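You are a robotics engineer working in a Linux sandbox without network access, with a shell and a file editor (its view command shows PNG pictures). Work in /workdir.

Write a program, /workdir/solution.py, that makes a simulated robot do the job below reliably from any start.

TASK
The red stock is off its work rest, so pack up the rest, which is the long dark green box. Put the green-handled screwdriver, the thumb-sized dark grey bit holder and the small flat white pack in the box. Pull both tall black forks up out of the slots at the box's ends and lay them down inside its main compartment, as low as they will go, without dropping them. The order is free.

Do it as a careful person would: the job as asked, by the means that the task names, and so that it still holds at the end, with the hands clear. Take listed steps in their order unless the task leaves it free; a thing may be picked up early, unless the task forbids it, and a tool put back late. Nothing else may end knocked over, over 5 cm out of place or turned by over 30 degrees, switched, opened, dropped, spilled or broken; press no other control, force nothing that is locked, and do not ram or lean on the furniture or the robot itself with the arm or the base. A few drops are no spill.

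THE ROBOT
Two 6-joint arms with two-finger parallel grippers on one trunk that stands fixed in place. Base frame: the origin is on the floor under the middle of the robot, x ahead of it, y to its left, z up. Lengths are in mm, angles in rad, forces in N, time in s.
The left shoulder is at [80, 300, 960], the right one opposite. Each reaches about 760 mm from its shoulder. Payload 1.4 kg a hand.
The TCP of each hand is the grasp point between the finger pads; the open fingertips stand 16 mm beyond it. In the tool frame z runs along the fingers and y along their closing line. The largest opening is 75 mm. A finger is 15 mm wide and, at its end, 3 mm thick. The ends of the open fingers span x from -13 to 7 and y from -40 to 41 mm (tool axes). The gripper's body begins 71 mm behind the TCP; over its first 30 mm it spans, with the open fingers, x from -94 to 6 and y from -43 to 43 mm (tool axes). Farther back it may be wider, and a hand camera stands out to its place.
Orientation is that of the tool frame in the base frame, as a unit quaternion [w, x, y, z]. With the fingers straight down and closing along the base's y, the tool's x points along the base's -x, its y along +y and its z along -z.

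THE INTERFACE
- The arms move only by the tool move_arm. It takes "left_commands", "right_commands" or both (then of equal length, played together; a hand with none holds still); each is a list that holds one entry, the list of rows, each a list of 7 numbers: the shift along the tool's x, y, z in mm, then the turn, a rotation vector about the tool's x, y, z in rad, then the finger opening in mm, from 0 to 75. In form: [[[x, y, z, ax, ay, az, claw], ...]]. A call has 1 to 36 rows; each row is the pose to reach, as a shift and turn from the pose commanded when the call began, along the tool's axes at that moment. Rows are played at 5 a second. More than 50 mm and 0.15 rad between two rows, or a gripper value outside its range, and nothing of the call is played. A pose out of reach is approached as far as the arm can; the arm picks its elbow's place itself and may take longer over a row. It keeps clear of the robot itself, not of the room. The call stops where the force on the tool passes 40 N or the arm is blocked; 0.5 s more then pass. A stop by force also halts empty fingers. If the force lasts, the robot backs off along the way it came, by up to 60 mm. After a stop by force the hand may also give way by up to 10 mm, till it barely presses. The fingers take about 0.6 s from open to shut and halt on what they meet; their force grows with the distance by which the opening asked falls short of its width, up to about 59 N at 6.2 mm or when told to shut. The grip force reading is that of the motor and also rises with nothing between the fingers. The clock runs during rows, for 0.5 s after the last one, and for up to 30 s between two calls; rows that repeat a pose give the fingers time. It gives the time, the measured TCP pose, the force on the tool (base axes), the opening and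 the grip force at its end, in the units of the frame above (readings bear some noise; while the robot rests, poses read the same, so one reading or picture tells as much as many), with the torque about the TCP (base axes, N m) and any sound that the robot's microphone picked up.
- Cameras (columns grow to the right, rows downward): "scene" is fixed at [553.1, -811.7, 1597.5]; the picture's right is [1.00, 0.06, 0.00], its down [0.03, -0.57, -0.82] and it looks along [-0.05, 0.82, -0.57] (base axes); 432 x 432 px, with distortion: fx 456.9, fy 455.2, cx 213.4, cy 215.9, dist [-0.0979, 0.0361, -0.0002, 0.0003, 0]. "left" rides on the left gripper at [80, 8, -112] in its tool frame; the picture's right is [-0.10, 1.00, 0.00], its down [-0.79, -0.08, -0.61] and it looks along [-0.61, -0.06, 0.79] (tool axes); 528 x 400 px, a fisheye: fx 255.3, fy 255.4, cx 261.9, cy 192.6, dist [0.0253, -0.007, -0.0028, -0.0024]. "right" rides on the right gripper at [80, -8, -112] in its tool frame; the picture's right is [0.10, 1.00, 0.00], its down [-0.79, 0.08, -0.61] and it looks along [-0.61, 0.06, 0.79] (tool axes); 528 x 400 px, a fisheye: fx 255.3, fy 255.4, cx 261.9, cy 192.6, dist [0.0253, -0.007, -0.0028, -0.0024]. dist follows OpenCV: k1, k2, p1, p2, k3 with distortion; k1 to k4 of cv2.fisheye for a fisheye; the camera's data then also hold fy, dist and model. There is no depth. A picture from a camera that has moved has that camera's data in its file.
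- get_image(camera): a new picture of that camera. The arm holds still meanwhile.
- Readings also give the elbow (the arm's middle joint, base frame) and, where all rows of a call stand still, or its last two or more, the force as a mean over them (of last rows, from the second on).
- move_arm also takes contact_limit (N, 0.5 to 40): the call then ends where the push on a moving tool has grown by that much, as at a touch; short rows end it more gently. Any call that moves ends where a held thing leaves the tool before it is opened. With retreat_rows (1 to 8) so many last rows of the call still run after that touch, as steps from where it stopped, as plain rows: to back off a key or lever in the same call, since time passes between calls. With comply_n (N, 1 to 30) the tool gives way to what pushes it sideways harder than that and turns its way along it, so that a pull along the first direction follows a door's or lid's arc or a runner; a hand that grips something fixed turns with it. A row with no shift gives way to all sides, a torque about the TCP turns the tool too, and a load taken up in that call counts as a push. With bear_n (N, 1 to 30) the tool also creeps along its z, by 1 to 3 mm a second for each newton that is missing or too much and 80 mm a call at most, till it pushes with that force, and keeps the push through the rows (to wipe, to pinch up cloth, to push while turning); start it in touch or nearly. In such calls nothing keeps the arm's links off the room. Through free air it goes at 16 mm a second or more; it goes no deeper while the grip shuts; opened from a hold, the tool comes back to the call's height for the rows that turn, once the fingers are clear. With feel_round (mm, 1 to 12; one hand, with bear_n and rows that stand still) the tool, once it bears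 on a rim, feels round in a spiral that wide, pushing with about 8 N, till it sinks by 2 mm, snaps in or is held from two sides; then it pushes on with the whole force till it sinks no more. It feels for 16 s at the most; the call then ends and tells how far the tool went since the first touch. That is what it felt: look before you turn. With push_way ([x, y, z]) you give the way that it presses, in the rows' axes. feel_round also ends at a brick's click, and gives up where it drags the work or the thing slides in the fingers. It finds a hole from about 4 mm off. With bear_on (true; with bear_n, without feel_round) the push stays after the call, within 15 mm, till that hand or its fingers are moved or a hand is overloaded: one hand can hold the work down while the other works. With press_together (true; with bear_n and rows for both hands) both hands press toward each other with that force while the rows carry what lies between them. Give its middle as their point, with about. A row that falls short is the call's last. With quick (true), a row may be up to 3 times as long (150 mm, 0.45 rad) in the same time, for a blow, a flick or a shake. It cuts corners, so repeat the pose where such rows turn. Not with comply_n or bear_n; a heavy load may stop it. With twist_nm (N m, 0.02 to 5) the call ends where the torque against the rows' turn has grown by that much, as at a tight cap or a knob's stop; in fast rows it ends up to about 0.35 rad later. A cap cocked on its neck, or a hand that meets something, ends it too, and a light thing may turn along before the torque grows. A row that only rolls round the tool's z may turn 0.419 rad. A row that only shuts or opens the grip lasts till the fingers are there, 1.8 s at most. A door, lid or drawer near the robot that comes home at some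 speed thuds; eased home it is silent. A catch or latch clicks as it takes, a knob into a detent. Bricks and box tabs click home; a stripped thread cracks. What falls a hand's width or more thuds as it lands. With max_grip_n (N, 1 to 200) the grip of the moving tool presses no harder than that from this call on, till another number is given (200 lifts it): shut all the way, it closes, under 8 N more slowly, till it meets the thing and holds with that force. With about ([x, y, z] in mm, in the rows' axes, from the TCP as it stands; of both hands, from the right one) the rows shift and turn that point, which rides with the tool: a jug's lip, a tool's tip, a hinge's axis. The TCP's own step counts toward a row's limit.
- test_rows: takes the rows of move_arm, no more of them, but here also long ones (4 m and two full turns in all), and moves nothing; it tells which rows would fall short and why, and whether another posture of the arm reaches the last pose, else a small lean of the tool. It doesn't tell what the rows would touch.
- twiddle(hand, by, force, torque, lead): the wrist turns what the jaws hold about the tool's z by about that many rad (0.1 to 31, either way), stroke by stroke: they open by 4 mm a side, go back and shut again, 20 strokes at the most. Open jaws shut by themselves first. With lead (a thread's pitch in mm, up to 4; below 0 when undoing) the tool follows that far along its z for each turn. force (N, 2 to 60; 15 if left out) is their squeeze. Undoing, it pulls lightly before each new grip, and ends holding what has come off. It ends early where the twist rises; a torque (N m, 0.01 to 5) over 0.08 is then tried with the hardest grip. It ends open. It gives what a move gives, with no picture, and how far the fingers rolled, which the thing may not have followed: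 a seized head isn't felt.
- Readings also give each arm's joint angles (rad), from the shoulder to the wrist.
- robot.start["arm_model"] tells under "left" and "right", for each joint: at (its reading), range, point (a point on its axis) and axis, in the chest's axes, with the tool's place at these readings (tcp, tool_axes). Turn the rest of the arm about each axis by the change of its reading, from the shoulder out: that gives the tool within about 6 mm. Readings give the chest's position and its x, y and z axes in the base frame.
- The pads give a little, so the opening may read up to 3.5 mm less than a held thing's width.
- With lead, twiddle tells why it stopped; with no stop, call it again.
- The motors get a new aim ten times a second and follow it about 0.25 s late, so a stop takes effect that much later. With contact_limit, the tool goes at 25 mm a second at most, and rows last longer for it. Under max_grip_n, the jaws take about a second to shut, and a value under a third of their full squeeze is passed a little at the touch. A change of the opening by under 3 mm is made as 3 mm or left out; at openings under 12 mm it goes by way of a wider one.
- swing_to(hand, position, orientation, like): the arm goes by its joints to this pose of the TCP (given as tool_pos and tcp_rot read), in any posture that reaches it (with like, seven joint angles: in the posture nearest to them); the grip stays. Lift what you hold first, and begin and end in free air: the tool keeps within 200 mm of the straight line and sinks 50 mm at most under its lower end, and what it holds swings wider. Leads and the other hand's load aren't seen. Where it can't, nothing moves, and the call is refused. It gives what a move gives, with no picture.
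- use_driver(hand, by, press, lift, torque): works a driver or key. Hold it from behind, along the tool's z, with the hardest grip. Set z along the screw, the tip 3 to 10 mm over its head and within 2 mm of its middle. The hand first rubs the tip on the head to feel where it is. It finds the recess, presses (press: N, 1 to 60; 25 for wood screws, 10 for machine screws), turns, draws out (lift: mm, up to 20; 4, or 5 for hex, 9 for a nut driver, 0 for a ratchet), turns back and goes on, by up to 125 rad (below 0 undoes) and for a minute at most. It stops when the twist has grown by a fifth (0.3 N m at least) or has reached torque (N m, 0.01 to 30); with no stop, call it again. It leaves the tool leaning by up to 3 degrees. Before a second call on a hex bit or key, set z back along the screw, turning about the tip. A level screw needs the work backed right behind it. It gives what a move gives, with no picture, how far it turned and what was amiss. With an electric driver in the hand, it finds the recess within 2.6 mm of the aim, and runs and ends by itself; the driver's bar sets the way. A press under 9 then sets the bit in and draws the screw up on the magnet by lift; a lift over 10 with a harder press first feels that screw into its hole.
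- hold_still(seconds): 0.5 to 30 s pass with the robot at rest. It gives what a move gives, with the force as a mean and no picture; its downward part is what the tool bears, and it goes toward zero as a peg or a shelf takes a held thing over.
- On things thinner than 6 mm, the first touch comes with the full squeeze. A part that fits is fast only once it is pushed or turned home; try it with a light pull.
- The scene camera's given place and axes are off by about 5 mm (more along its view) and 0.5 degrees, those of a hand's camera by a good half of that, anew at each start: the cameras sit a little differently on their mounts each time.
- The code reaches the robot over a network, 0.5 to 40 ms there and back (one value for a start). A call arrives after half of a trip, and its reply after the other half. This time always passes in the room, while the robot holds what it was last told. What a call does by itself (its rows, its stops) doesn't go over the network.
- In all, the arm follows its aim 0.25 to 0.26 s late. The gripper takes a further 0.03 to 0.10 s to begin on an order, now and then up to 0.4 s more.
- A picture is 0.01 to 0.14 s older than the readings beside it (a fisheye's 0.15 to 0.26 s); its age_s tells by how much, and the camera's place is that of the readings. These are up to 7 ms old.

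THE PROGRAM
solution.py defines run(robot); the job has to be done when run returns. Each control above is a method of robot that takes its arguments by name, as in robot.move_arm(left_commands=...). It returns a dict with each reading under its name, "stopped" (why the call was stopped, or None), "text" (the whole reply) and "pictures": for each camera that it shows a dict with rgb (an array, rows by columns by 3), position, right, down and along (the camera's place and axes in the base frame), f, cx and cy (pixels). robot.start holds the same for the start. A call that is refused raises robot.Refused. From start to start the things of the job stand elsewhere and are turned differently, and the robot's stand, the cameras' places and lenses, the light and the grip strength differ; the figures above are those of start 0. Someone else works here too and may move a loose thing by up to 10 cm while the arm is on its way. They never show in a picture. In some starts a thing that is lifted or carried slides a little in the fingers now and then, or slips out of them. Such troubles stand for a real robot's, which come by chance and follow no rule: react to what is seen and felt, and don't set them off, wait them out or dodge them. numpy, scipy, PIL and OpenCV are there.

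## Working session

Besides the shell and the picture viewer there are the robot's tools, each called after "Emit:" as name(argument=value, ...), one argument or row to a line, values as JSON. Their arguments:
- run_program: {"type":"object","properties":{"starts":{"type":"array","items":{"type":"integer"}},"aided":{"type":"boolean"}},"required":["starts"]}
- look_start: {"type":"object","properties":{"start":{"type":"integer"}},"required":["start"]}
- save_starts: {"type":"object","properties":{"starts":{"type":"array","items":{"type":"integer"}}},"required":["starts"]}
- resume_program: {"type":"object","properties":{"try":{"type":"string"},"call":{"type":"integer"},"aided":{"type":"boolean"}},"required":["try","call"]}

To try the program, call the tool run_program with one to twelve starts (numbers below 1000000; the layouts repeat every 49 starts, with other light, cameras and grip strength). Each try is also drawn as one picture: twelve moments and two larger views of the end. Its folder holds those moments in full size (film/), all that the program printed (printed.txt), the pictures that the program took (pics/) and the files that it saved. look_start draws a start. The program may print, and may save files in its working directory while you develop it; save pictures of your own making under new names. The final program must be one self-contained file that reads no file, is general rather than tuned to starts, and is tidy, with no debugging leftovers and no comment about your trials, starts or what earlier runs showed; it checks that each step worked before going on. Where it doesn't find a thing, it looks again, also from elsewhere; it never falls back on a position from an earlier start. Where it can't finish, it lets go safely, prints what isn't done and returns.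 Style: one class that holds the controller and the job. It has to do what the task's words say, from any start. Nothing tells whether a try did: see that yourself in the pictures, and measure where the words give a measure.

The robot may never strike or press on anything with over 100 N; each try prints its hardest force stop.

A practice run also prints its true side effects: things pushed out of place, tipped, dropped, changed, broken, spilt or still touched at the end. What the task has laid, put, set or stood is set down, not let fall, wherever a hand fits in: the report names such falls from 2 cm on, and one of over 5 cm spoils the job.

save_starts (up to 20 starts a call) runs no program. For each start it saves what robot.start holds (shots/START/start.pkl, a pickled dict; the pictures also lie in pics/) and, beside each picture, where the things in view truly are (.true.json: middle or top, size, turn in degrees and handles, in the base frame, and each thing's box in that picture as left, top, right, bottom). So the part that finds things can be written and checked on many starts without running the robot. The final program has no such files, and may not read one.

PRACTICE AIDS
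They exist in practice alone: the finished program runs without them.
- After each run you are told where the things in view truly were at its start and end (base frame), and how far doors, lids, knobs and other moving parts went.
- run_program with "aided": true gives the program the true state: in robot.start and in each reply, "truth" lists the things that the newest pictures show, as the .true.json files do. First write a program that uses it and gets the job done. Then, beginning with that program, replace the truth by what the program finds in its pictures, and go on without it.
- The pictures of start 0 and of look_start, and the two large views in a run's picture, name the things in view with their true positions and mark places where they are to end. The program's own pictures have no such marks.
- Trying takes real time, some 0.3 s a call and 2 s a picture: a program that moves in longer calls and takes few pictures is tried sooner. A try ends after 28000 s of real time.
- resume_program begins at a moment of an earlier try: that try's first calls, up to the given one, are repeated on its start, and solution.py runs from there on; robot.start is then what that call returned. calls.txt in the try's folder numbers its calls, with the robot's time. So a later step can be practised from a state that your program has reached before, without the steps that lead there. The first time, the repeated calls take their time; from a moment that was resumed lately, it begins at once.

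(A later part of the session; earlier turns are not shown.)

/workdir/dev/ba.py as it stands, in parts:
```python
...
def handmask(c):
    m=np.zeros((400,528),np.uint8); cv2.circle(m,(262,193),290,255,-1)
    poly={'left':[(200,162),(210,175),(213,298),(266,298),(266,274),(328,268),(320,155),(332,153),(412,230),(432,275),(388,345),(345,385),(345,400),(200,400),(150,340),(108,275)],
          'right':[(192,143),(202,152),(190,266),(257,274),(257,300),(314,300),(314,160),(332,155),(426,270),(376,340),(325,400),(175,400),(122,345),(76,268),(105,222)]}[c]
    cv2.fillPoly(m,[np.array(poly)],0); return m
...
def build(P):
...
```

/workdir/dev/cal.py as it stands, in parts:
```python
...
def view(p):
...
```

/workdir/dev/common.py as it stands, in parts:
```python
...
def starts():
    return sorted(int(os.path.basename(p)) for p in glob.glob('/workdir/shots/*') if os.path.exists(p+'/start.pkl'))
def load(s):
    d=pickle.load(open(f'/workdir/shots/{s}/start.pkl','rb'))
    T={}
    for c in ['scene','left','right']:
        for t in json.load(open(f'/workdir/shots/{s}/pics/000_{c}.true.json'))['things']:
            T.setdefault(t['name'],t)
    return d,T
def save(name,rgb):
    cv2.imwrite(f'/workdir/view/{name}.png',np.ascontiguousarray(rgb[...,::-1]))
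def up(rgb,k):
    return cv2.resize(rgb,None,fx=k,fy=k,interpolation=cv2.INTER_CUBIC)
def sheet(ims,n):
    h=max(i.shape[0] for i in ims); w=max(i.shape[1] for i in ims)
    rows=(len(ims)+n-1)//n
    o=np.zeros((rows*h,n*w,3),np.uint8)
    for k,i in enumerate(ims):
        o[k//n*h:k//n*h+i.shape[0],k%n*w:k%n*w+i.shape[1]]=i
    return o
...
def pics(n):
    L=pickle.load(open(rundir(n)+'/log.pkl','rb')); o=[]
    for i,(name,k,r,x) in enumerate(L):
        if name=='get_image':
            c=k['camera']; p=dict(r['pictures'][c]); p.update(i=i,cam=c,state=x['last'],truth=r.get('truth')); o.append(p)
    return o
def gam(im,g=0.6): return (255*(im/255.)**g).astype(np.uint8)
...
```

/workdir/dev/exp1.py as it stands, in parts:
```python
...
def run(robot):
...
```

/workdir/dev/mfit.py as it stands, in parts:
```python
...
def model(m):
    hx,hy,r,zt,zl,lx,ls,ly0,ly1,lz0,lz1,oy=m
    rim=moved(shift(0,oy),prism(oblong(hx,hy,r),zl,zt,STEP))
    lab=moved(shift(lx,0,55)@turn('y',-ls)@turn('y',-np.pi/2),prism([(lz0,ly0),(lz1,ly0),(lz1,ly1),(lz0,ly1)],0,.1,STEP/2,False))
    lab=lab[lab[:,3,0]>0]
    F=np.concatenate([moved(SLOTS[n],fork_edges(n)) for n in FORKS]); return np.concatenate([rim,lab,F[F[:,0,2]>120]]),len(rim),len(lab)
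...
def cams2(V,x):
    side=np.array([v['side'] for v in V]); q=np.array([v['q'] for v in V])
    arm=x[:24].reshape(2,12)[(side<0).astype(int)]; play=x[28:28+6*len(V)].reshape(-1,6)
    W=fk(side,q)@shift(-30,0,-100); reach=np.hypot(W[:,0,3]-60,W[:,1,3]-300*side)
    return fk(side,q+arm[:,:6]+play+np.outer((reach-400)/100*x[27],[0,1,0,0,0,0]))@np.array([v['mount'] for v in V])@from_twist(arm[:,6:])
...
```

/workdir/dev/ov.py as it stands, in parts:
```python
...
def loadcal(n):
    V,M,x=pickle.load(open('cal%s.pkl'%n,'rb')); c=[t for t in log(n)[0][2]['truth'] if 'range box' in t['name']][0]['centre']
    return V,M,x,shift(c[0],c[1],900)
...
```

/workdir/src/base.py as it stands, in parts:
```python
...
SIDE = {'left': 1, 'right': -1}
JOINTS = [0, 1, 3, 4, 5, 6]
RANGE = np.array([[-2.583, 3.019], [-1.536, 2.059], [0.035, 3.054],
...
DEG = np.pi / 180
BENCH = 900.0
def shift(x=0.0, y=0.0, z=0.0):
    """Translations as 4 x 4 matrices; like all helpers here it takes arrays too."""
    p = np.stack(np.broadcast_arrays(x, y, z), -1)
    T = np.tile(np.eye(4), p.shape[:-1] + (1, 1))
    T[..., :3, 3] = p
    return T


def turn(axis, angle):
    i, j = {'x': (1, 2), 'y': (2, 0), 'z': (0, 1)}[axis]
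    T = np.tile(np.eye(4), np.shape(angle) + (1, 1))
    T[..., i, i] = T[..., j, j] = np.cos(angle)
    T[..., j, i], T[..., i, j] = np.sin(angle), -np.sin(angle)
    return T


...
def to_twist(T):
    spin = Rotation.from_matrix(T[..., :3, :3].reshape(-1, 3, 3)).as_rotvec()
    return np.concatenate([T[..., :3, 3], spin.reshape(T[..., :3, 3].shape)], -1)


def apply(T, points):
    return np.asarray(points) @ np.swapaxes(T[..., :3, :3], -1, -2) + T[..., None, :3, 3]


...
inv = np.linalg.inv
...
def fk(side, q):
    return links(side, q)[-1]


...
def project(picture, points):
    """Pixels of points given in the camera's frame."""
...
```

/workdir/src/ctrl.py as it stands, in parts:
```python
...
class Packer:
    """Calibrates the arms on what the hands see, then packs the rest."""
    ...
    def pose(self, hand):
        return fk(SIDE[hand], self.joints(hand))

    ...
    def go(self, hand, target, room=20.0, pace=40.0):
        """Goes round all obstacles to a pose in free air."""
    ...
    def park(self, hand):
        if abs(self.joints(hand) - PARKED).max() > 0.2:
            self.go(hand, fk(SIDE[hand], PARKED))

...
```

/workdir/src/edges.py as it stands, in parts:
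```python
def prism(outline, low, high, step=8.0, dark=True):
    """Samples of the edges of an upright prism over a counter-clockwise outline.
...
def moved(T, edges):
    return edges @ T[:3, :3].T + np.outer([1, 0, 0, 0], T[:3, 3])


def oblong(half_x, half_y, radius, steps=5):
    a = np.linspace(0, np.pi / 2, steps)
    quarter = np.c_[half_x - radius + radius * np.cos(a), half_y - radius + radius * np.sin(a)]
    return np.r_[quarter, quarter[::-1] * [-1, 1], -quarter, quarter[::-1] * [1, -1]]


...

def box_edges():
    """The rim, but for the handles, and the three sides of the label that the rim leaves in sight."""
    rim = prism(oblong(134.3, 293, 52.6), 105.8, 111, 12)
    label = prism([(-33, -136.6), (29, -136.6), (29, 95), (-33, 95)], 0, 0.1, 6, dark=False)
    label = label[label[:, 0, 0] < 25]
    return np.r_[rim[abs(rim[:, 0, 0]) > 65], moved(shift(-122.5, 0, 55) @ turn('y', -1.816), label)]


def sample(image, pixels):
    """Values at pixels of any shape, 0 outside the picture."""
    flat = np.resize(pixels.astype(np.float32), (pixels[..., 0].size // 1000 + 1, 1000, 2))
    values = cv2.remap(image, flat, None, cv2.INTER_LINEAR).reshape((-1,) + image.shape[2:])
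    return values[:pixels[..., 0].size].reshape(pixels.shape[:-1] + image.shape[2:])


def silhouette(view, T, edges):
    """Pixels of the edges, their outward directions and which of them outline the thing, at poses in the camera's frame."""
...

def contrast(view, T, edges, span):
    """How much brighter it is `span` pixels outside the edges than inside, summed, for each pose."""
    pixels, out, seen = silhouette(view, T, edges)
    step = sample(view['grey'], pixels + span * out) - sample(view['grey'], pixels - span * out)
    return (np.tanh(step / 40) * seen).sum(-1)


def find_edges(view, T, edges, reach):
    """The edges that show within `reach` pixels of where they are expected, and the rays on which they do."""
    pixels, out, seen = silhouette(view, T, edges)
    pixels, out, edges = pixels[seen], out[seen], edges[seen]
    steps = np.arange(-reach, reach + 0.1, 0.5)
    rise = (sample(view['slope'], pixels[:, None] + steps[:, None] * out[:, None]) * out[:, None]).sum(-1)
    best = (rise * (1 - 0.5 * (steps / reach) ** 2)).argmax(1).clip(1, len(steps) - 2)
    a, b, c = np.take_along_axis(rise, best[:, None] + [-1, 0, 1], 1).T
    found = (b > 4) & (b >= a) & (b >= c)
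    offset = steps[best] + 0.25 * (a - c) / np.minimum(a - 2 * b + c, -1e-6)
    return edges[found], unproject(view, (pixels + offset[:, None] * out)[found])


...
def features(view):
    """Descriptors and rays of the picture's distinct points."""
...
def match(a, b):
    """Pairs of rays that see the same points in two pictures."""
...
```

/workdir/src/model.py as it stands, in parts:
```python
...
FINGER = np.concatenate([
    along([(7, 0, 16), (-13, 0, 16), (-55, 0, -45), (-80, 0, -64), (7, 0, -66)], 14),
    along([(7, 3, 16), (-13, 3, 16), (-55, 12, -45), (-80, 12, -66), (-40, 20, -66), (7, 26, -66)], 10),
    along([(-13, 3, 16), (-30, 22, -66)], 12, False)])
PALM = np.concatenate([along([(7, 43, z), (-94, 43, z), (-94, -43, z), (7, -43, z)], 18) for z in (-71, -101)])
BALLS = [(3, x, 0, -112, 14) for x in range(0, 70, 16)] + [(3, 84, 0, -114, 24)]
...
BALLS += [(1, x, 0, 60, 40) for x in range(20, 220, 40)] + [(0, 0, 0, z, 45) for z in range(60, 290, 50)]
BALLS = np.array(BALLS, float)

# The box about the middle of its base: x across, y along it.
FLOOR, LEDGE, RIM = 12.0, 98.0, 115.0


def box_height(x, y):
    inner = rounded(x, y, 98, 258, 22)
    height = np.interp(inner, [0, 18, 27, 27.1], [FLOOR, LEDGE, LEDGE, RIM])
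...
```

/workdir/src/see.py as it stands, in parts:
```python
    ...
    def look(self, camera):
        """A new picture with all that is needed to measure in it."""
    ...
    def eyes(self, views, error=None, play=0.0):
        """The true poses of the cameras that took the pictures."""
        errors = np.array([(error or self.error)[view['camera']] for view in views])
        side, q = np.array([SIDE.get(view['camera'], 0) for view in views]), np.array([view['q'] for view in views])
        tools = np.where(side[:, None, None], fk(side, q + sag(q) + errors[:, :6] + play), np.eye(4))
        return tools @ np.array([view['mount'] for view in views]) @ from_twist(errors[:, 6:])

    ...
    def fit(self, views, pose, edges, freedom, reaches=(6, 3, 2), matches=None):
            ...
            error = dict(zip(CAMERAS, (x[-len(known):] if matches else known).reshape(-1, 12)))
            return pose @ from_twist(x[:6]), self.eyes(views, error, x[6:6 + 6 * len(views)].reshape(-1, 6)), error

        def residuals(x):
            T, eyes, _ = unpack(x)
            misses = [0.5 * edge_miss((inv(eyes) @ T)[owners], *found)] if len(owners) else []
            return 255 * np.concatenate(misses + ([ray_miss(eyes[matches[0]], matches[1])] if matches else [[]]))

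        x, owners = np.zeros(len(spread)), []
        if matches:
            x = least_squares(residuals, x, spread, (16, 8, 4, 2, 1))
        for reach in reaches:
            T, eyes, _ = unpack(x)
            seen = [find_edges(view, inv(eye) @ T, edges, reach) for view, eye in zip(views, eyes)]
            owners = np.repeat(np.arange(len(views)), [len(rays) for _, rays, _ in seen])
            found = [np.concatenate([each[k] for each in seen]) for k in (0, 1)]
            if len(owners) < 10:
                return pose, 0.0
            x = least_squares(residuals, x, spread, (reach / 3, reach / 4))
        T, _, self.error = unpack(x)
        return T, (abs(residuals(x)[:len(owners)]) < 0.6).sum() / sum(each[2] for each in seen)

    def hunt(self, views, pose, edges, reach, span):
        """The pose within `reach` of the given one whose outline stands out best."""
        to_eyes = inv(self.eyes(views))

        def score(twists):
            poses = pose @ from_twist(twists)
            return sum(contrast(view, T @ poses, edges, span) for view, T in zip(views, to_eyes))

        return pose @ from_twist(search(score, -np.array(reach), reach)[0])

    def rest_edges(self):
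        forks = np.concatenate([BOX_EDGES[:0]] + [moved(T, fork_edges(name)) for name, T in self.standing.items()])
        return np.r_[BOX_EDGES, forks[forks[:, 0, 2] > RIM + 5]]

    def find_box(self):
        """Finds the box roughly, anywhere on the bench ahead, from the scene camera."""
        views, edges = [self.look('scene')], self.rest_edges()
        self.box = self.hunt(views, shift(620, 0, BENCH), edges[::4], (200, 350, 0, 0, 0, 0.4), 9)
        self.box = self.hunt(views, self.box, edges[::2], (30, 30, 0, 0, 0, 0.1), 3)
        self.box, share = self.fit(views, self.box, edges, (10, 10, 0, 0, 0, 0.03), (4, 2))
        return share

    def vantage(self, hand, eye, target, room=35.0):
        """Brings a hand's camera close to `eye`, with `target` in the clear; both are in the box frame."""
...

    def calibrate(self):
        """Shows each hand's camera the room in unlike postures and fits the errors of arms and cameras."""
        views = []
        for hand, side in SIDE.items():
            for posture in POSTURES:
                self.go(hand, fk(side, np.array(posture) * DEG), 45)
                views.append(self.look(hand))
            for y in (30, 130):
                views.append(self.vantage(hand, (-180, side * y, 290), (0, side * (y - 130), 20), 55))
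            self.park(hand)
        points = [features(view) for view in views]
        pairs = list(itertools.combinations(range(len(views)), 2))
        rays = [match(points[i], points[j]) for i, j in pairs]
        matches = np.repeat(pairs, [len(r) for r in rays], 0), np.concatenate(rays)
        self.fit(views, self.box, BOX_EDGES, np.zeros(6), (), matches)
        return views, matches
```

```bash
cd /workdir && python3 - <<'EOF'
p='/workdir/src/see.py'; s=open(p).read()
s=s[:s.index("    def calibrate(self):")]
s=s.replace("""        x, owners = np.zeros(len(spread)), []
""","""        x, owners, expected = np.zeros(len(spread)), [], 1
""").replace("""            found = [np.concatenate([each[k] for each in seen]) for k in (0, 1)]
""","""            found = [np.concatenate([each[k] for each in seen]) for k in (0, 1)]
            expected = sum(each[2] for each in seen)
""").replace(".sum() / sum(each[2] for each in seen)",".sum() / expected")
s+='''    def calibrate(self):
        """Shows each hand's camera the room in unlike postures and fits the errors of arms and cameras."""
        views, points, pairs, rays = [], [], [], []

        def add(view):
            views.append(view)
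            points.append(features(view))
            for i, other in enumerate(points[:-1]):
                rays.extend(match(other, points[-1]))
                pairs.extend([(i, len(points) - 1)] * (len(rays) - len(pairs)))

        def fit(views, reaches):
            return self.fit(views, self.box, self.rest_edges(), (20, 20, 2, 0, 0, 0.05), reaches,
                            (np.array(pairs), np.array(rays)))

        for hand, side in SIDE.items():
            for posture in POSTURES:
                self.go(hand, fk(side, posture), 45)
                add(self.look(hand))
            fit(views, ())
            for y in (20, 130):
                add(self.vantage(hand, (-180, side * y, 290), (0, side * (100 - 2 * y), 20), 45))
            self.park(hand)
        self.box = self.hunt(views, self.box, self.rest_edges()[::3], (30, 30, 0, 0, 0, 0.05), 3)
        self.box, share = fit(views + [self.look('scene')], (8, 5, 3, 2))
        return views, share
'''
open(p,'w').write(s)
p='/workdir/src/edges.py'; s=open(p).read()
s=s.replace('''    """The edges that show within `reach` pixels of where they are expected, and the rays on which they do."""''','''    """The edges that show within `reach` pixels of where they are expected, their rays, and how many should show."""''')
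s=s.replace("out)[found])\n","out)[found]), len(edges)\n")
s=s.replace('''def box_edges():
    """The rim, but for the handles, and the three sides of the label that the rim leaves in sight."""
    rim = prism(oblong(134.3, 293, 52.6), 105.8, 111, 12)
    label = prism([(-33, -136.6), (29, -136.6), (29, 95), (-33, 95)], 0, 0.1, 6, dark=False)
    label = label[label[:, 0, 0] < 25]
    return np.r_[rim[abs(rim[:, 0, 0]) > 65], moved(shift(-122.5, 0, 55) @ turn('y', -1.816), label)]
''','''def box_edges():
    """The rim, but for the handles, and the three sides of the label that the rim leaves in sight."""
    rim = prism(oblong(134.3, 293, 52.6), 105.8, 111, 12)
    label = prism([(-33, -136.6), (29, -136.6), (29, 95), (-33, 95)], 0, 0.1, 6, dark=False)
    label = label[(label[:, 0, 0] < 25) & (label[:, 3, 2] < 0)]
    return np.r_[rim[abs(rim[:, 0, 0]) > 65], moved(shift(-122.5, 0, 55) @ turn('y', -1.816), label)]


BOX_EDGES = box_edges()
''')
open(p,'w').write(s)
p='/workdir/src/model.py'; s=open(p).read()
s=s.replace('''BALLS = np.array(BALLS, float)
''','''BALLS = np.array(BALLS, float)


def hand_parts(opening):
    finger = FINGER + [0, opening / 2, 0]
    return [PALM, finger, finger * [1, -1, 1]]

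''')
s+='''POSTURES = np.array([[8, 2, 91, 78, 90, 0], [7, -12, 97, 60, 84, 77], [44, 25, 48, 70, 115, 7],
                     [28, -12, 97, 60, 96, -77], [-29, -10, 94, 48, 38, -17]]) * DEG
'''
open(p,'w').write(s)
p='/workdir/src/base.py'; s=open(p).read()
s=s.replace("JOINTS =","OTHER = {'left': 'right', 'right': 'left'}\nJOINTS =",1)
open(p,'w').write(s)
EOF
cat > build.sh <<'EOF'
#!/bin/bash
# ./build.sh [dev/expN.py]: without an argument builds the final program
cd /workdir
P="src/base.py src/model.py src/edges.py src/ctrl.py src/see.py"
for f in src/forks.py src/items.py src/job.py; do [ -f $f ] && P="$P $f"; done
cat $P > dev/lib.py
if [ -n "$1" ]; then cat dev/lib.py dev/debug.py $1 > solution.py; else cat dev/lib.py src/run.py > solution.py; fi
EOF
chmod +x build.sh; ./build.sh dev/exp1.py
cat > dev/replay.py <<'EOF'
import time
from common import *
from lib import *
np.set_printoptions(precision=1,suppress=True,linewidth=200)
class Still:
    """answers get_image from given pictures"""
    def __init__(s,start): s.start=start; s.pics=start['pictures']
    def hold_still(s,**k): return {}
    def get_image(s,camera): return dict(pictures={camera:s.pics[camera]})
def viewof(p,pic):
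    p.state=pic['state']; p.robot.pics={pic['cam']:pic}; return p.look(pic['cam'])
def show(p):
    for c,w in p.error.items(): print('  ',c,w[:6]/DEG,'mount',w[6:9],w[9:]/DEG)
def twist(T): return to_twist(T)*[1,1,1,1/DEG,1/DEG,1/DEG]
def overlay(p,v,pose,edges,k=2,im=None,col=(255,0,0),g=.6):
    im=up(gam(v['rgb'],g),k) if im is None else im
    px,out,seen=silhouette(v,inv(p.eyes([v])[0])@pose,edges)
    for u in ((px[seen]+.5)*k-.5): cv2.circle(im,tuple(np.round(u).astype(int).tolist()),k//2,col,-1)
    return im
def tint(v):
    im=gam(v['rgb']).copy(); im[v['mask']==0,0]=160; return im
EOF
cat > dev/t9.py <<'EOF'
from replay import *
bad=[]
for s in starts():
    d,T=load(s); p=Packer(Still(d)); t=time.time(); sh=p.find_box(); c=T['green range box']['centre']
    print(s,twist(inv(shift(c[0],c[1],900))@p.box)[[0,1,5]],'%.2f %.1fs'%(sh,time.time()-t),d['pictures']['scene']['position'],flush=True)
EOF
cd dev && python3 t9.py
```

```text
0 [-1.9 -9.3 -0.5] 0.43 0.9s [ 553.1 -811.7 1597.5]
1 [  0.8 -15.9   0.3] 0.36 0.8s [1055.3 -831.1 1853.5]
3 [-9.6 -1.5  0.6] 0.48 0.8s [ 855.4 -907.7 1956.3]
4 [ 3.4  9.7 -0.5] 0.43 0.9s [  59.9 -637.6 1708. ]
5 [-15.8   1.8   0.7] 0.43 0.8s [ 797.3 -693.5 1655.6]
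6 [-6.7  7.   1.5] 0.47 0.8s [ 140.7 -630.9 1742.5]
7 [ -8.5 -49.6  -0.3] 0.33 1.0s [  548.2 -1116.5  1774.8]
8 [ 15.6 -18.3  -0. ] 0.42 0.8s [ 483.7  981.9 1586.9]
9 [-68.2  29.8   9.6] 0.17 0.9s [ 213.7  826.1 1749.3]
10 [ 8.3 16.7 -0.3] 0.46 0.9s [ 353.4 -683.1 1769.4]
11 [ 5.8 -1.6  0.3] 0.40 0.9s [ 715.4  528.4 1785.3]
12 [ 6.1 -1.4  0.6] 0.51 0.9s [ 495.5  796.9 1815.4]
13 [-0.7 10.2  0.3] 0.53 0.9s [ 647.9 -593.1 1814.7]
14 [1.7 9.3 0. ] 0.55 0.9s [ 690.1 -549.2 1768.4]
15 [-5.9 -7.1 -0.1] 0.53 0.8s [ 598.4  557.2 1807.6]
16 [ 15.6 -24.5   0.1] 0.43 0.8s [ 405.3  982.9 1636. ]
17 [-10.9 -10.9   0.8] 0.50 0.9s [ 725.4 -724.4 2080. ]
18 [-45.4  23.4   8.2] 0.22 0.9s [ 536.8  860.3 1733.4]
19 [ 5.7 -2.4  0.1] 0.45 0.9s [ 766.9  654.8 1624.5]
20 [-3.4 -5.1 -0.4] 0.45 0.9s [ 926.5  799.7 1661.1]
21 [ 8.7  2.4 -0. ] 0.47 0.9s [ 757.3  606.7 1601.6]
22 [-3.9 10.4  0.2] 0.53 0.9s [ 673.9 -810.1 2096.2]
23 [-7.7 -2.8  0.6] 0.30 0.9s [ 756.5 -788.2 1604.2]
24 [-8.2 -3.3 -0.4] 0.45 0.9s [ 734.3 1007.8 1782.7]
25 [-1.8  5.1 -0.3] 0.41 0.9s [ 711.2  859.9 1727.8]
26 [-54.9  44.1   9.1] 0.24 0.9s [ 267.4  859.5 1703. ]
27 [-4.2 13.  -0.1] 0.36 0.9s [ 623.2  761.2 1823.7]
28 [-0.7 -0.8 -0.3] 0.59 0.8s [ 168.7 -835.2 2066.8]
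29 [ -3.5 -16.5  -0.3] 0.38 0.9s [ 330.6  719.  2107. ]
30 [ 1.   2.2 -0.1] 0.56 0.8s [ 351.7 -577.5 1747.4]
31 [ 9.3 -9.1  0.2] 0.39 0.8s [ 726.7  763.2 1800.5]
32 [ 5.5 14.1 -0.8] 0.48 1.0s [ 183.5 -762.9 2001. ]
33 [ 3.5 -3.3  0.1] 0.49 0.8s [ 779.5  908.8 1604.2]
34 [30.5 13.7 -0.2] 0.47 0.8s [ 198.3 -951.8 1974.8]
35 [-7.5 10.   0.3] 0.26 0.6s [ 698.2  716.8 1870.4]
36 [-6.9  3.7  0.3] 0.53 0.7s [ 613.3 -657.5 1763.6]
37 [ -1.5 -19.1   0.7] 0.26 0.6s [ 845.2 -693.5 1529.2]
38 [ 13.8 -11.6  -0.3] 0.49 0.7s [ 626.2 -790.6 1606.1]
39 [ 0.9 -0.2 -0. ] 0.48 0.6s [ 585.8  725.  1621.8]
40 [-0.2 -9.7  0. ] 0.36 0.7s [ 588.1 -732.7 2090.4]
41 [-3.3 -4.3 -0.3] 0.39 0.6s [ 562.  -568.6 1781.6]
42 [ 8.8  5.6 -0.2] 0.39 0.7s [ 407.1 -719.1 1727. ]
43 [ 0.5 15.6 -0.2] 0.34 0.8s [ 331.2 -821.5 1586.2]
44 [ 2.6  8.4 -0.1] 0.44 0.9s [ 605.8  779.5 1596.3]
45 [22.1 20.3 -0.4] 0.30 0.9s [ 211.2 -666.5 1580.3]
46 [-0.5 -0.1 -0.1] 0.52 0.9s [ 726.8 -496.9 1813.6]
47 [-4.7 -6.1  0. ] 0.35 0.9s [ 779.1 -492.1 1785.2]
48 [-13.2  -1.1  -0.3] 0.32 1.0s [ 734.6 -420.9 1885. ]
49 [-7.3  2.1  0.1] 0.37 0.9s [ 582.4 -824.8 1570. ]
50 [11.7 -1.1 -0.9] 0.37 1.1s [ 354.1  985.6 1588.1]
52 [-3.6  8.8  0.5] 0.51 1.1s [ 708.  -646.6 1763. ]
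62 [-10.9   2.3  -0.1] 0.47 1.0s [ 632.1  612.6 1648.1]
63 [-2.   1.4 -0.5] 0.44 1.0s [ 377.4 -734.5 2091.6]
67 [ 0.6 -4.1  0.8] 0.41 1.0s [ 816.7 -484.2 1769. ]
```

```bash
cd /workdir/dev && cat > t10.py <<'EOF'
from replay import *
o=[]
for s in (9,18,26,7):
    d,T=load(s); p=Packer(Still(d)); sh=p.find_box(); c=T['green range box']['centre']; v=p.look('scene')
    im=up(tint(v),2); overlay(p,v,p.box,p.rest_edges(),2,im); overlay(p,v,shift(c[0],c[1],900),p.rest_edges(),2,im,(0,255,255)); o.append(label(im,s))
save('a',sheet(o,2))
EOF
python3 t10.py
```

```text
(no output)
```

View /workdir/view/a.png

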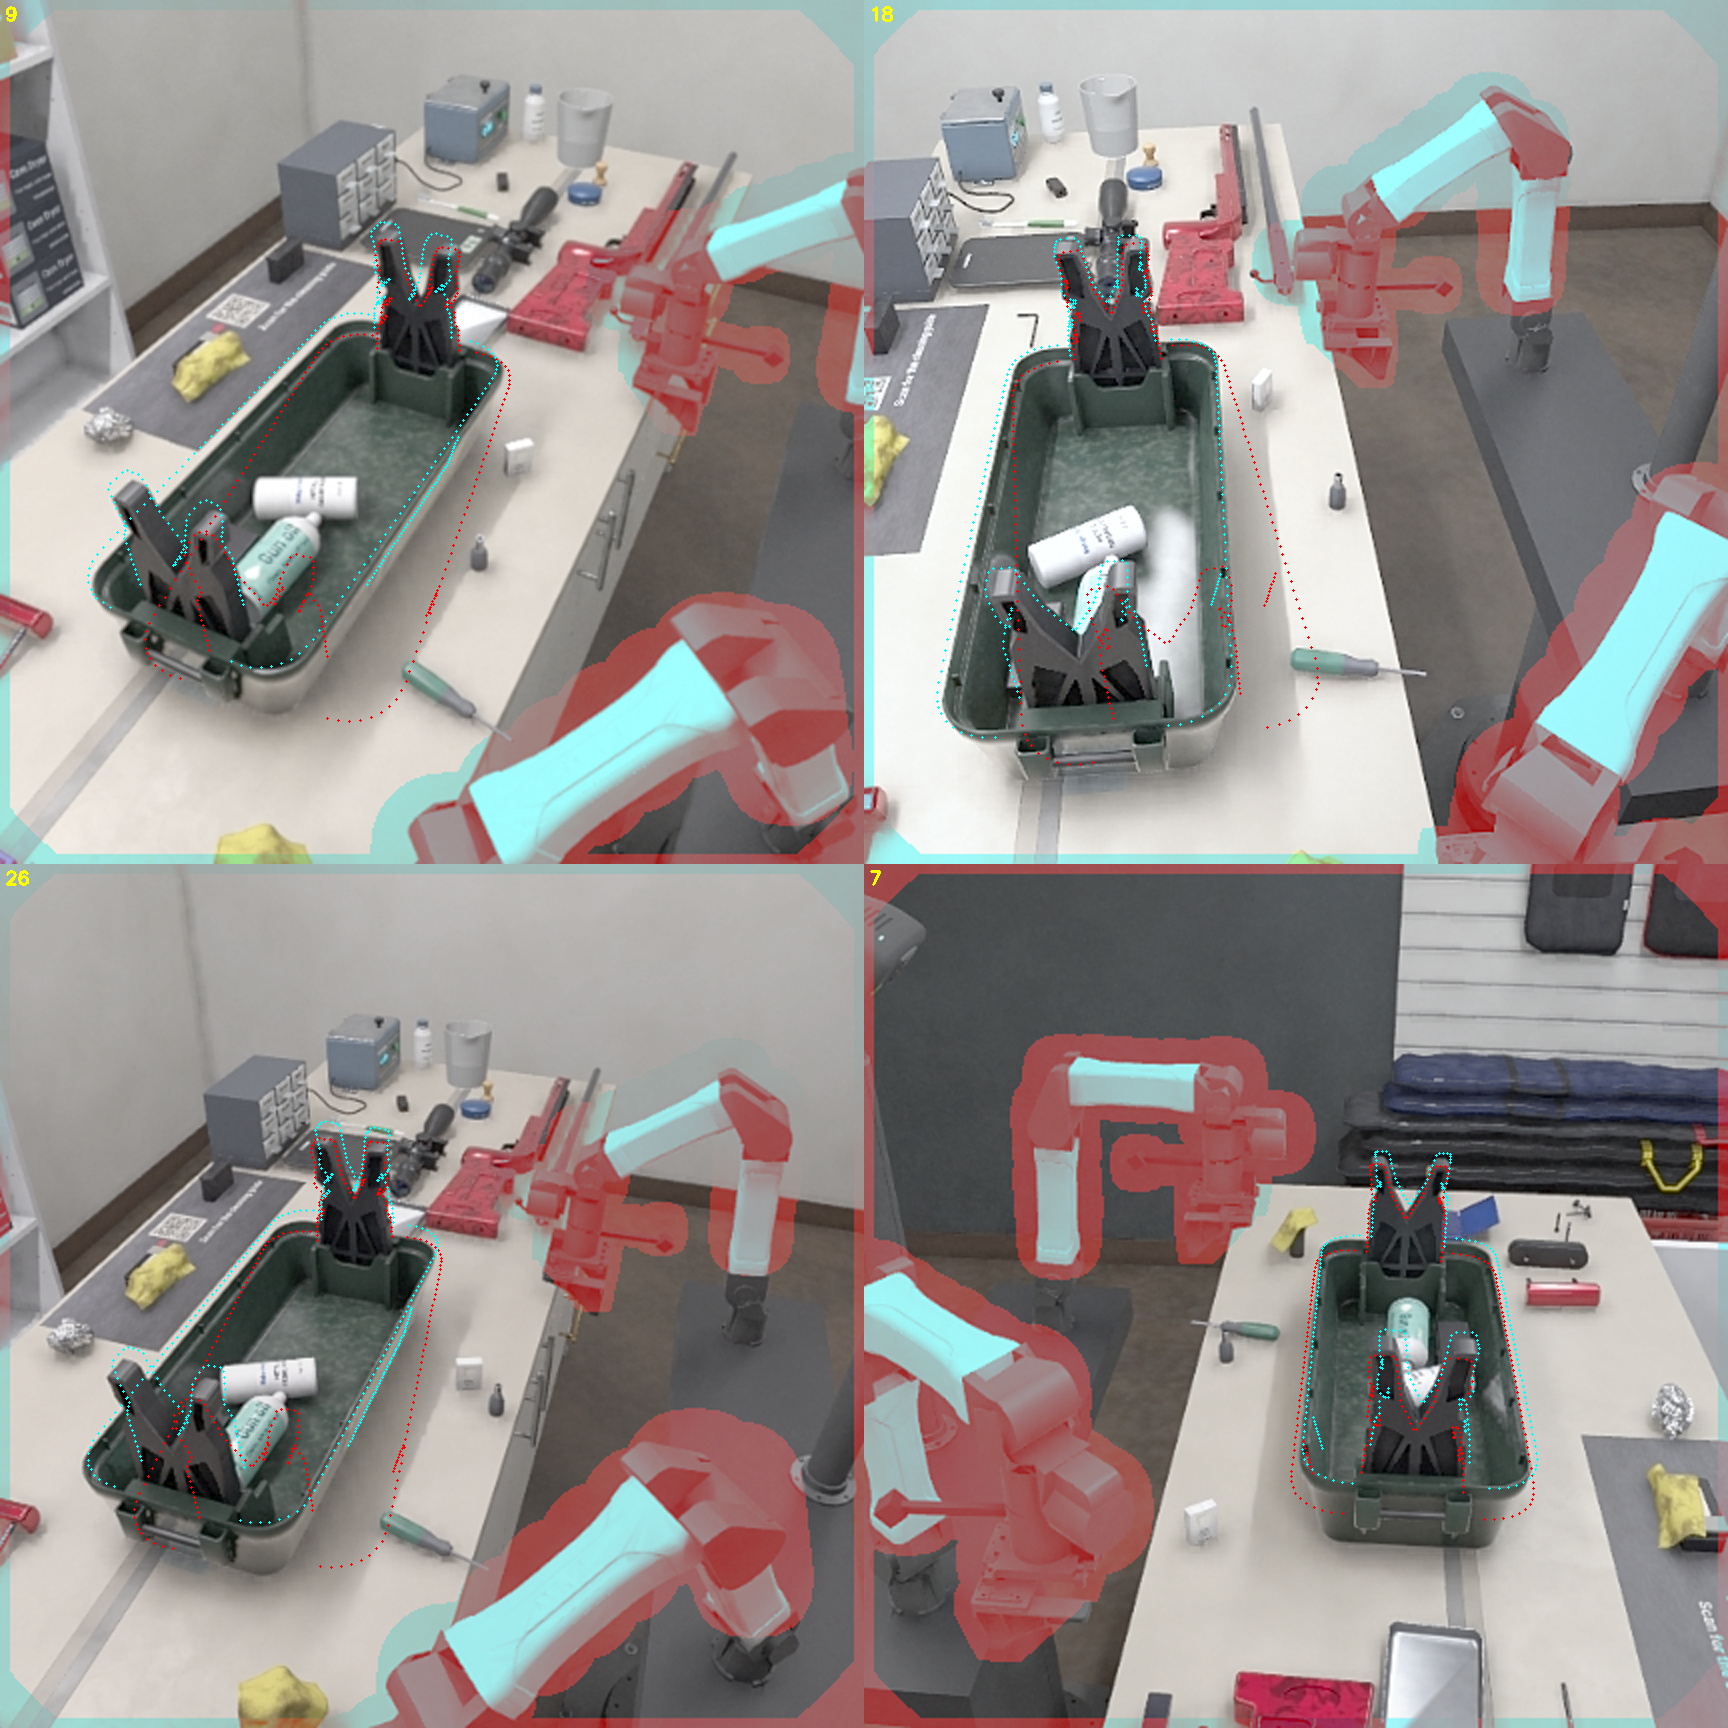

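```bash
cd /workdir && python3 - <<'EOF'
p='/workdir/src/edges.py'; s=open(p).read()
s=s.replace('''def contrast(view, T, edges, span):
    """How much brighter it is `span` pixels outside the edges than inside, summed, for each pose."""
    pixels, out, seen = silhouette(view, T, edges)
    step = sample(view['grey'], pixels + span * out) - sample(view['grey'], pixels - span * out)
    return (np.tanh(step / 40) * seen).sum(-1)
''','''def contrast(view, T, edges, spans):
    """How much brighter it is some pixels outside the edges than inside, summed, for each pose."""
    pixels, out, seen = silhouette(view, T, edges)
    steps = [sample(view['grey'], pixels + span * out) - sample(view['grey'], pixels - span * out) for span in spans]
    return (np.tanh(np.array(steps) / 60) * seen).sum((0, -1))
''')
open(p,'w').write(s)
p='/workdir/src/see.py'; s=open(p).read()
s=s.replace("def hunt(self, views, pose, edges, reach, span):","def hunt(self, views, pose, edges, reach, spans=(1.5, 4), size=240):")
s=s.replace("edges, span) for view","edges, spans) for view").replace("-np.array(reach), reach)[0])","-np.array(reach), reach, size)[0])")
s=s.replace('''        self.box = self.hunt(views, shift(620, 0, BENCH), edges[::4], (200, 350, 0, 0, 0, 0.4), 9)
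        self.box = self.hunt(views, self.box, edges[::2], (30, 30, 0, 0, 0, 0.1), 3)
''','''        self.box = self.hunt(views, shift(620, 0, BENCH), edges[::4], (200, 350, 0, 0, 0, 0.4), (3, 8), 1000)
        self.box = self.hunt(views, self.box, edges[::2], (60, 60, 0, 0, 0, 0.2), size=600)
''').replace("(30, 30, 0, 0, 0, 0.05), 3)","(50, 50, 0, 0, 0, 0.05))")
open(p,'w').write(s)
EOF
./build.sh dev/exp1.py; cd dev; python3 t9.py | cut -c1-42 | paste - - -
```

```text
0 [-1.8 -8.2 -0.4] 0.39 4.8s [ 553.1 -811.	1 [ -0.1 -14.1   0.2] 0.32 3.3s [1055.3 -8	3 [-10.8  -0.5   0.4] 0.54 3.5s [ 855.4 -9
4 [ 3.1 10.4 -0.5] 0.41 3.1s [  59.9 -637.	5 [-15.5   1.1   0.5] 0.45 3.0s [ 797.3 -6	6 [-10.1   6.4   0.4] 0.62 2.9s [ 140.7 -6
7 [ -6.5 -16.6  -0.1] 0.44 2.8s [  548.2 -	8 [ 15.3 -18.6  -0.1] 0.38 2.9s [ 483.7  9	9 [-13.1   8.7  -0. ] 0.48 2.3s [ 213.7  8
10 [ 8.5 17.2 -0.3] 0.46 2.2s [ 353.4 -683	11 [ 6.  -1.4  0.1] 0.42 2.2s [ 715.4  528	12 [ 6.6 -1.1  0.7] 0.51 2.3s [ 495.5  796
13 [-0.7 10.6  0.2] 0.50 3.0s [ 647.9 -593	14 [ 1.5  9.2 -0. ] 0.58 3.1s [ 690.1 -549	15 [-6.  -6.7 -0.1] 0.52 2.8s [ 598.4  557
16 [ 15.5 -24.1   0.2] 0.43 3.1s [ 405.3  	17 [-11.4 -10.4   0.8] 0.53 3.7s [ 725.4 -	18 [-5.6  4.2  0.1] 0.52 3.6s [ 536.8  860
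19 [ 5.9 -3.2  0. ] 0.41 4.0s [ 766.9  654	20 [-3.  -0.4 -0.5] 0.43 3.7s [ 926.5  799	21 [8.9 2.8 0. ] 0.50 4.1s [ 757.3  606.7 
22 [-4.  10.7  0.1] 0.57 3.6s [ 673.9 -810	23 [-7.3 -2.8  0.1] 0.30 5.3s [ 756.5 -788	24 [-8.  -4.6 -0.1] 0.51 6.0s [ 734.3 1007
25 [-1.7  4.7 -0.3] 0.44 5.6s [ 711.2  859	26 [-2.4 19.  -0.1] 0.37 6.7s [ 267.4  859	27 [-3.6 12.8 -0.1] 0.37 5.6s [ 623.2  761
28 [-0.3 -0.4 -0.3] 0.58 5.4s [ 168.7 -835	29 [ -8.6 -13.9   0.7] 0.39 6.0s [ 330.6  	30 [ 1.2  1.8 -0.1] 0.59 6.8s [ 351.7 -577
31 [  9.7 -10.    0. ] 0.43 5.3s [ 726.7  	32 [ 6.1 16.3 -0.7] 0.49 5.6s [ 183.5 -762	33 [ 3.4 -3.2 -0. ] 0.47 4.5s [ 779.5  908
34 [31.7 19.8 -0.2] 0.64 6.2s [ 198.3 -951	35 [-7.2  9.  -0.1] 0.27 5.7s [ 698.2  716	36 [-6.8  3.5  0.3] 0.56 6.3s [ 613.3 -657
37 [-4.6  3.  -0. ] 0.41 6.8s [ 845.2 -693	38 [ 13.9 -12.7  -0.2] 0.45 7.2s [ 626.2 -	39 [ 0.9 -0.1 -0.1] 0.53 7.0s [ 585.8  725
40 [ 0.3 -7.6  0.1] 0.47 6.0s [ 588.1 -732	41 [-4.1 -5.1 -0.3] 0.42 4.1s [ 562.  -568	42 [10.4  8.2  0.1] 0.43 5.7s [ 407.1 -719
43 [ 2.3 21.8 -0. ] 0.40 5.4s [ 331.2 -821	44 [ 2.7  8.3 -0.2] 0.45 5.2s [ 605.8  779	45 [20.7 20.8  0.2] 0.31 6.1s [ 211.2 -666
46 [-0.8 -0.2 -0.2] 0.52 5.9s [ 726.8 -496	47 [-5.2 -5.3 -0.1] 0.36 5.0s [ 779.1 -492	48 [-13.3  -5.2  -0.6] 0.30 3.6s [ 734.6 -
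49 [-6.5  2.9  0. ] 0.42 3.4s [ 582.4 -824	50 [10.8 -1.4 -0.8] 0.47 3.6s [ 354.1  985	52 [-4.   9.9  0.4] 0.55 3.4s [ 708.  -646
62 [-11.3   1.9  -0.1] 0.52 3.6s [ 632.1  	63 [-1.8  2.1 -0.5] 0.45 3.3s [ 377.4 -734	67 [-1.4 -1.7  0.4] 0.36 3.0s [ 816.7 -484
```

```bash
cd /workdir/dev && cat > t11.py <<'EOF'
from replay import *
import mfit2
X,m=pickle.load(open('mfit.pkl','rb')); o=[]
for name in ('white patch','bit holder','hex driver'):
  for k,n in enumerate(['9:5','9:14','9:11']):
    V,M,x,B=mfit2.loadcal(n); T=mfit2.cams2(V,X[k]); t=[t for t in log(n)[0][2]['truth'] if name in t['name']][0]; print(n,t); L=[]
    for v,e in zip(V,T):
        q=apply(inv(e),[t['centre']])[0]; u=project(v,q).astype(int)
        if q[2]>0 and 25<u[0]<503 and 15<u[1]<375 and mfit2.handmask(v['cam'])[u[1],u[0]]: L.append((np.linalg.norm(q),v,u))
    L.sort(key=lambda a:a[0])
    for d,v,u in (L+L)[:3]:
        w=int(40*(1.8 if 'hex' in name else 1)); im=cv2.copyMakeBorder(v['rgb'],w,w,w,w,0)[u[1]:u[1]+2*w,u[0]:u[0]+2*w]; o.append(label(cv2.resize(im,(320,320),interpolation=cv2.INTER_CUBIC),'%d'%d))
save('a',sheet(o,6))
EOF
python3 t11.py
```

```text
9:5 {'name': 'white patch pack', 'centre': [373.0, -184.0, 925.0], 'size': [14.0, 36.0, 50.0], 'yaw': -1.0, 'tilt': 0, 'foot_top_z': [900.0, 950.0]}
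9:14 {'name': 'white patch pack', 'centre': [493.0, -143.0, 925.0], 'size': [14.0, 36.0, 50.0], 'yaw': 45.0, 'tilt': 0, 'foot_top_z': [900.0, 950.0]}
9:11 {'name': 'white patch pack', 'centre': [416.0, -195.0, 925.0], 'size': [14.0, 36.0, 50.0], 'yaw': 172.0, 'tilt': 0, 'foot_top_z': [900.0, 950.0]}
9:5 {'name': 'grey bit holder', 'centre': [423.0, 31.0, 926.0], 'size': [22.0, 22.0, 52.0], 'yaw': 115.0, 'tilt': 0, 'foot_top_z': [900.0, 952.0]}
9:14 {'name': 'grey bit holder', 'centre': [479.0, -9.0, 926.0], 'size': [22.0, 22.0, 52.0], 'yaw': 80.0, 'tilt': 0, 'foot_top_z': [900.0, 952.0]}
9:11 {'name': 'grey bit holder', 'centre': [444.0, 8.0, 926.0], 'size': [22.0, 22.0, 52.0], 'yaw': 32.0, 'tilt': 0, 'foot_top_z': [900.0, 952.0]}
9:5 {'name': 'green hex driver', 'centre': [371.0, 136.0, 911.0], 'size': [25.0, 25.0, 142.0], 'yaw': -90.0, 'tilt': 92, 'foot_top_z': [894.0, 928.0]}
9:14 {'name': 'green hex driver', 'centre': [421.0, 286.0, 911.0], 'size': [25.0, 25.0, 142.0], 'yaw': -90.0, 'tilt': 92, 'foot_top_z': [894.0, 928.0]}
9:11 {'name': 'green hex driver', 'centre': [421.0, 86.0, 911.0], 'size': [25.0, 25.0, 142.0], 'yaw': -90.0, 'tilt': 92, 'foot_top_z': [894.0, 928.0]}
```

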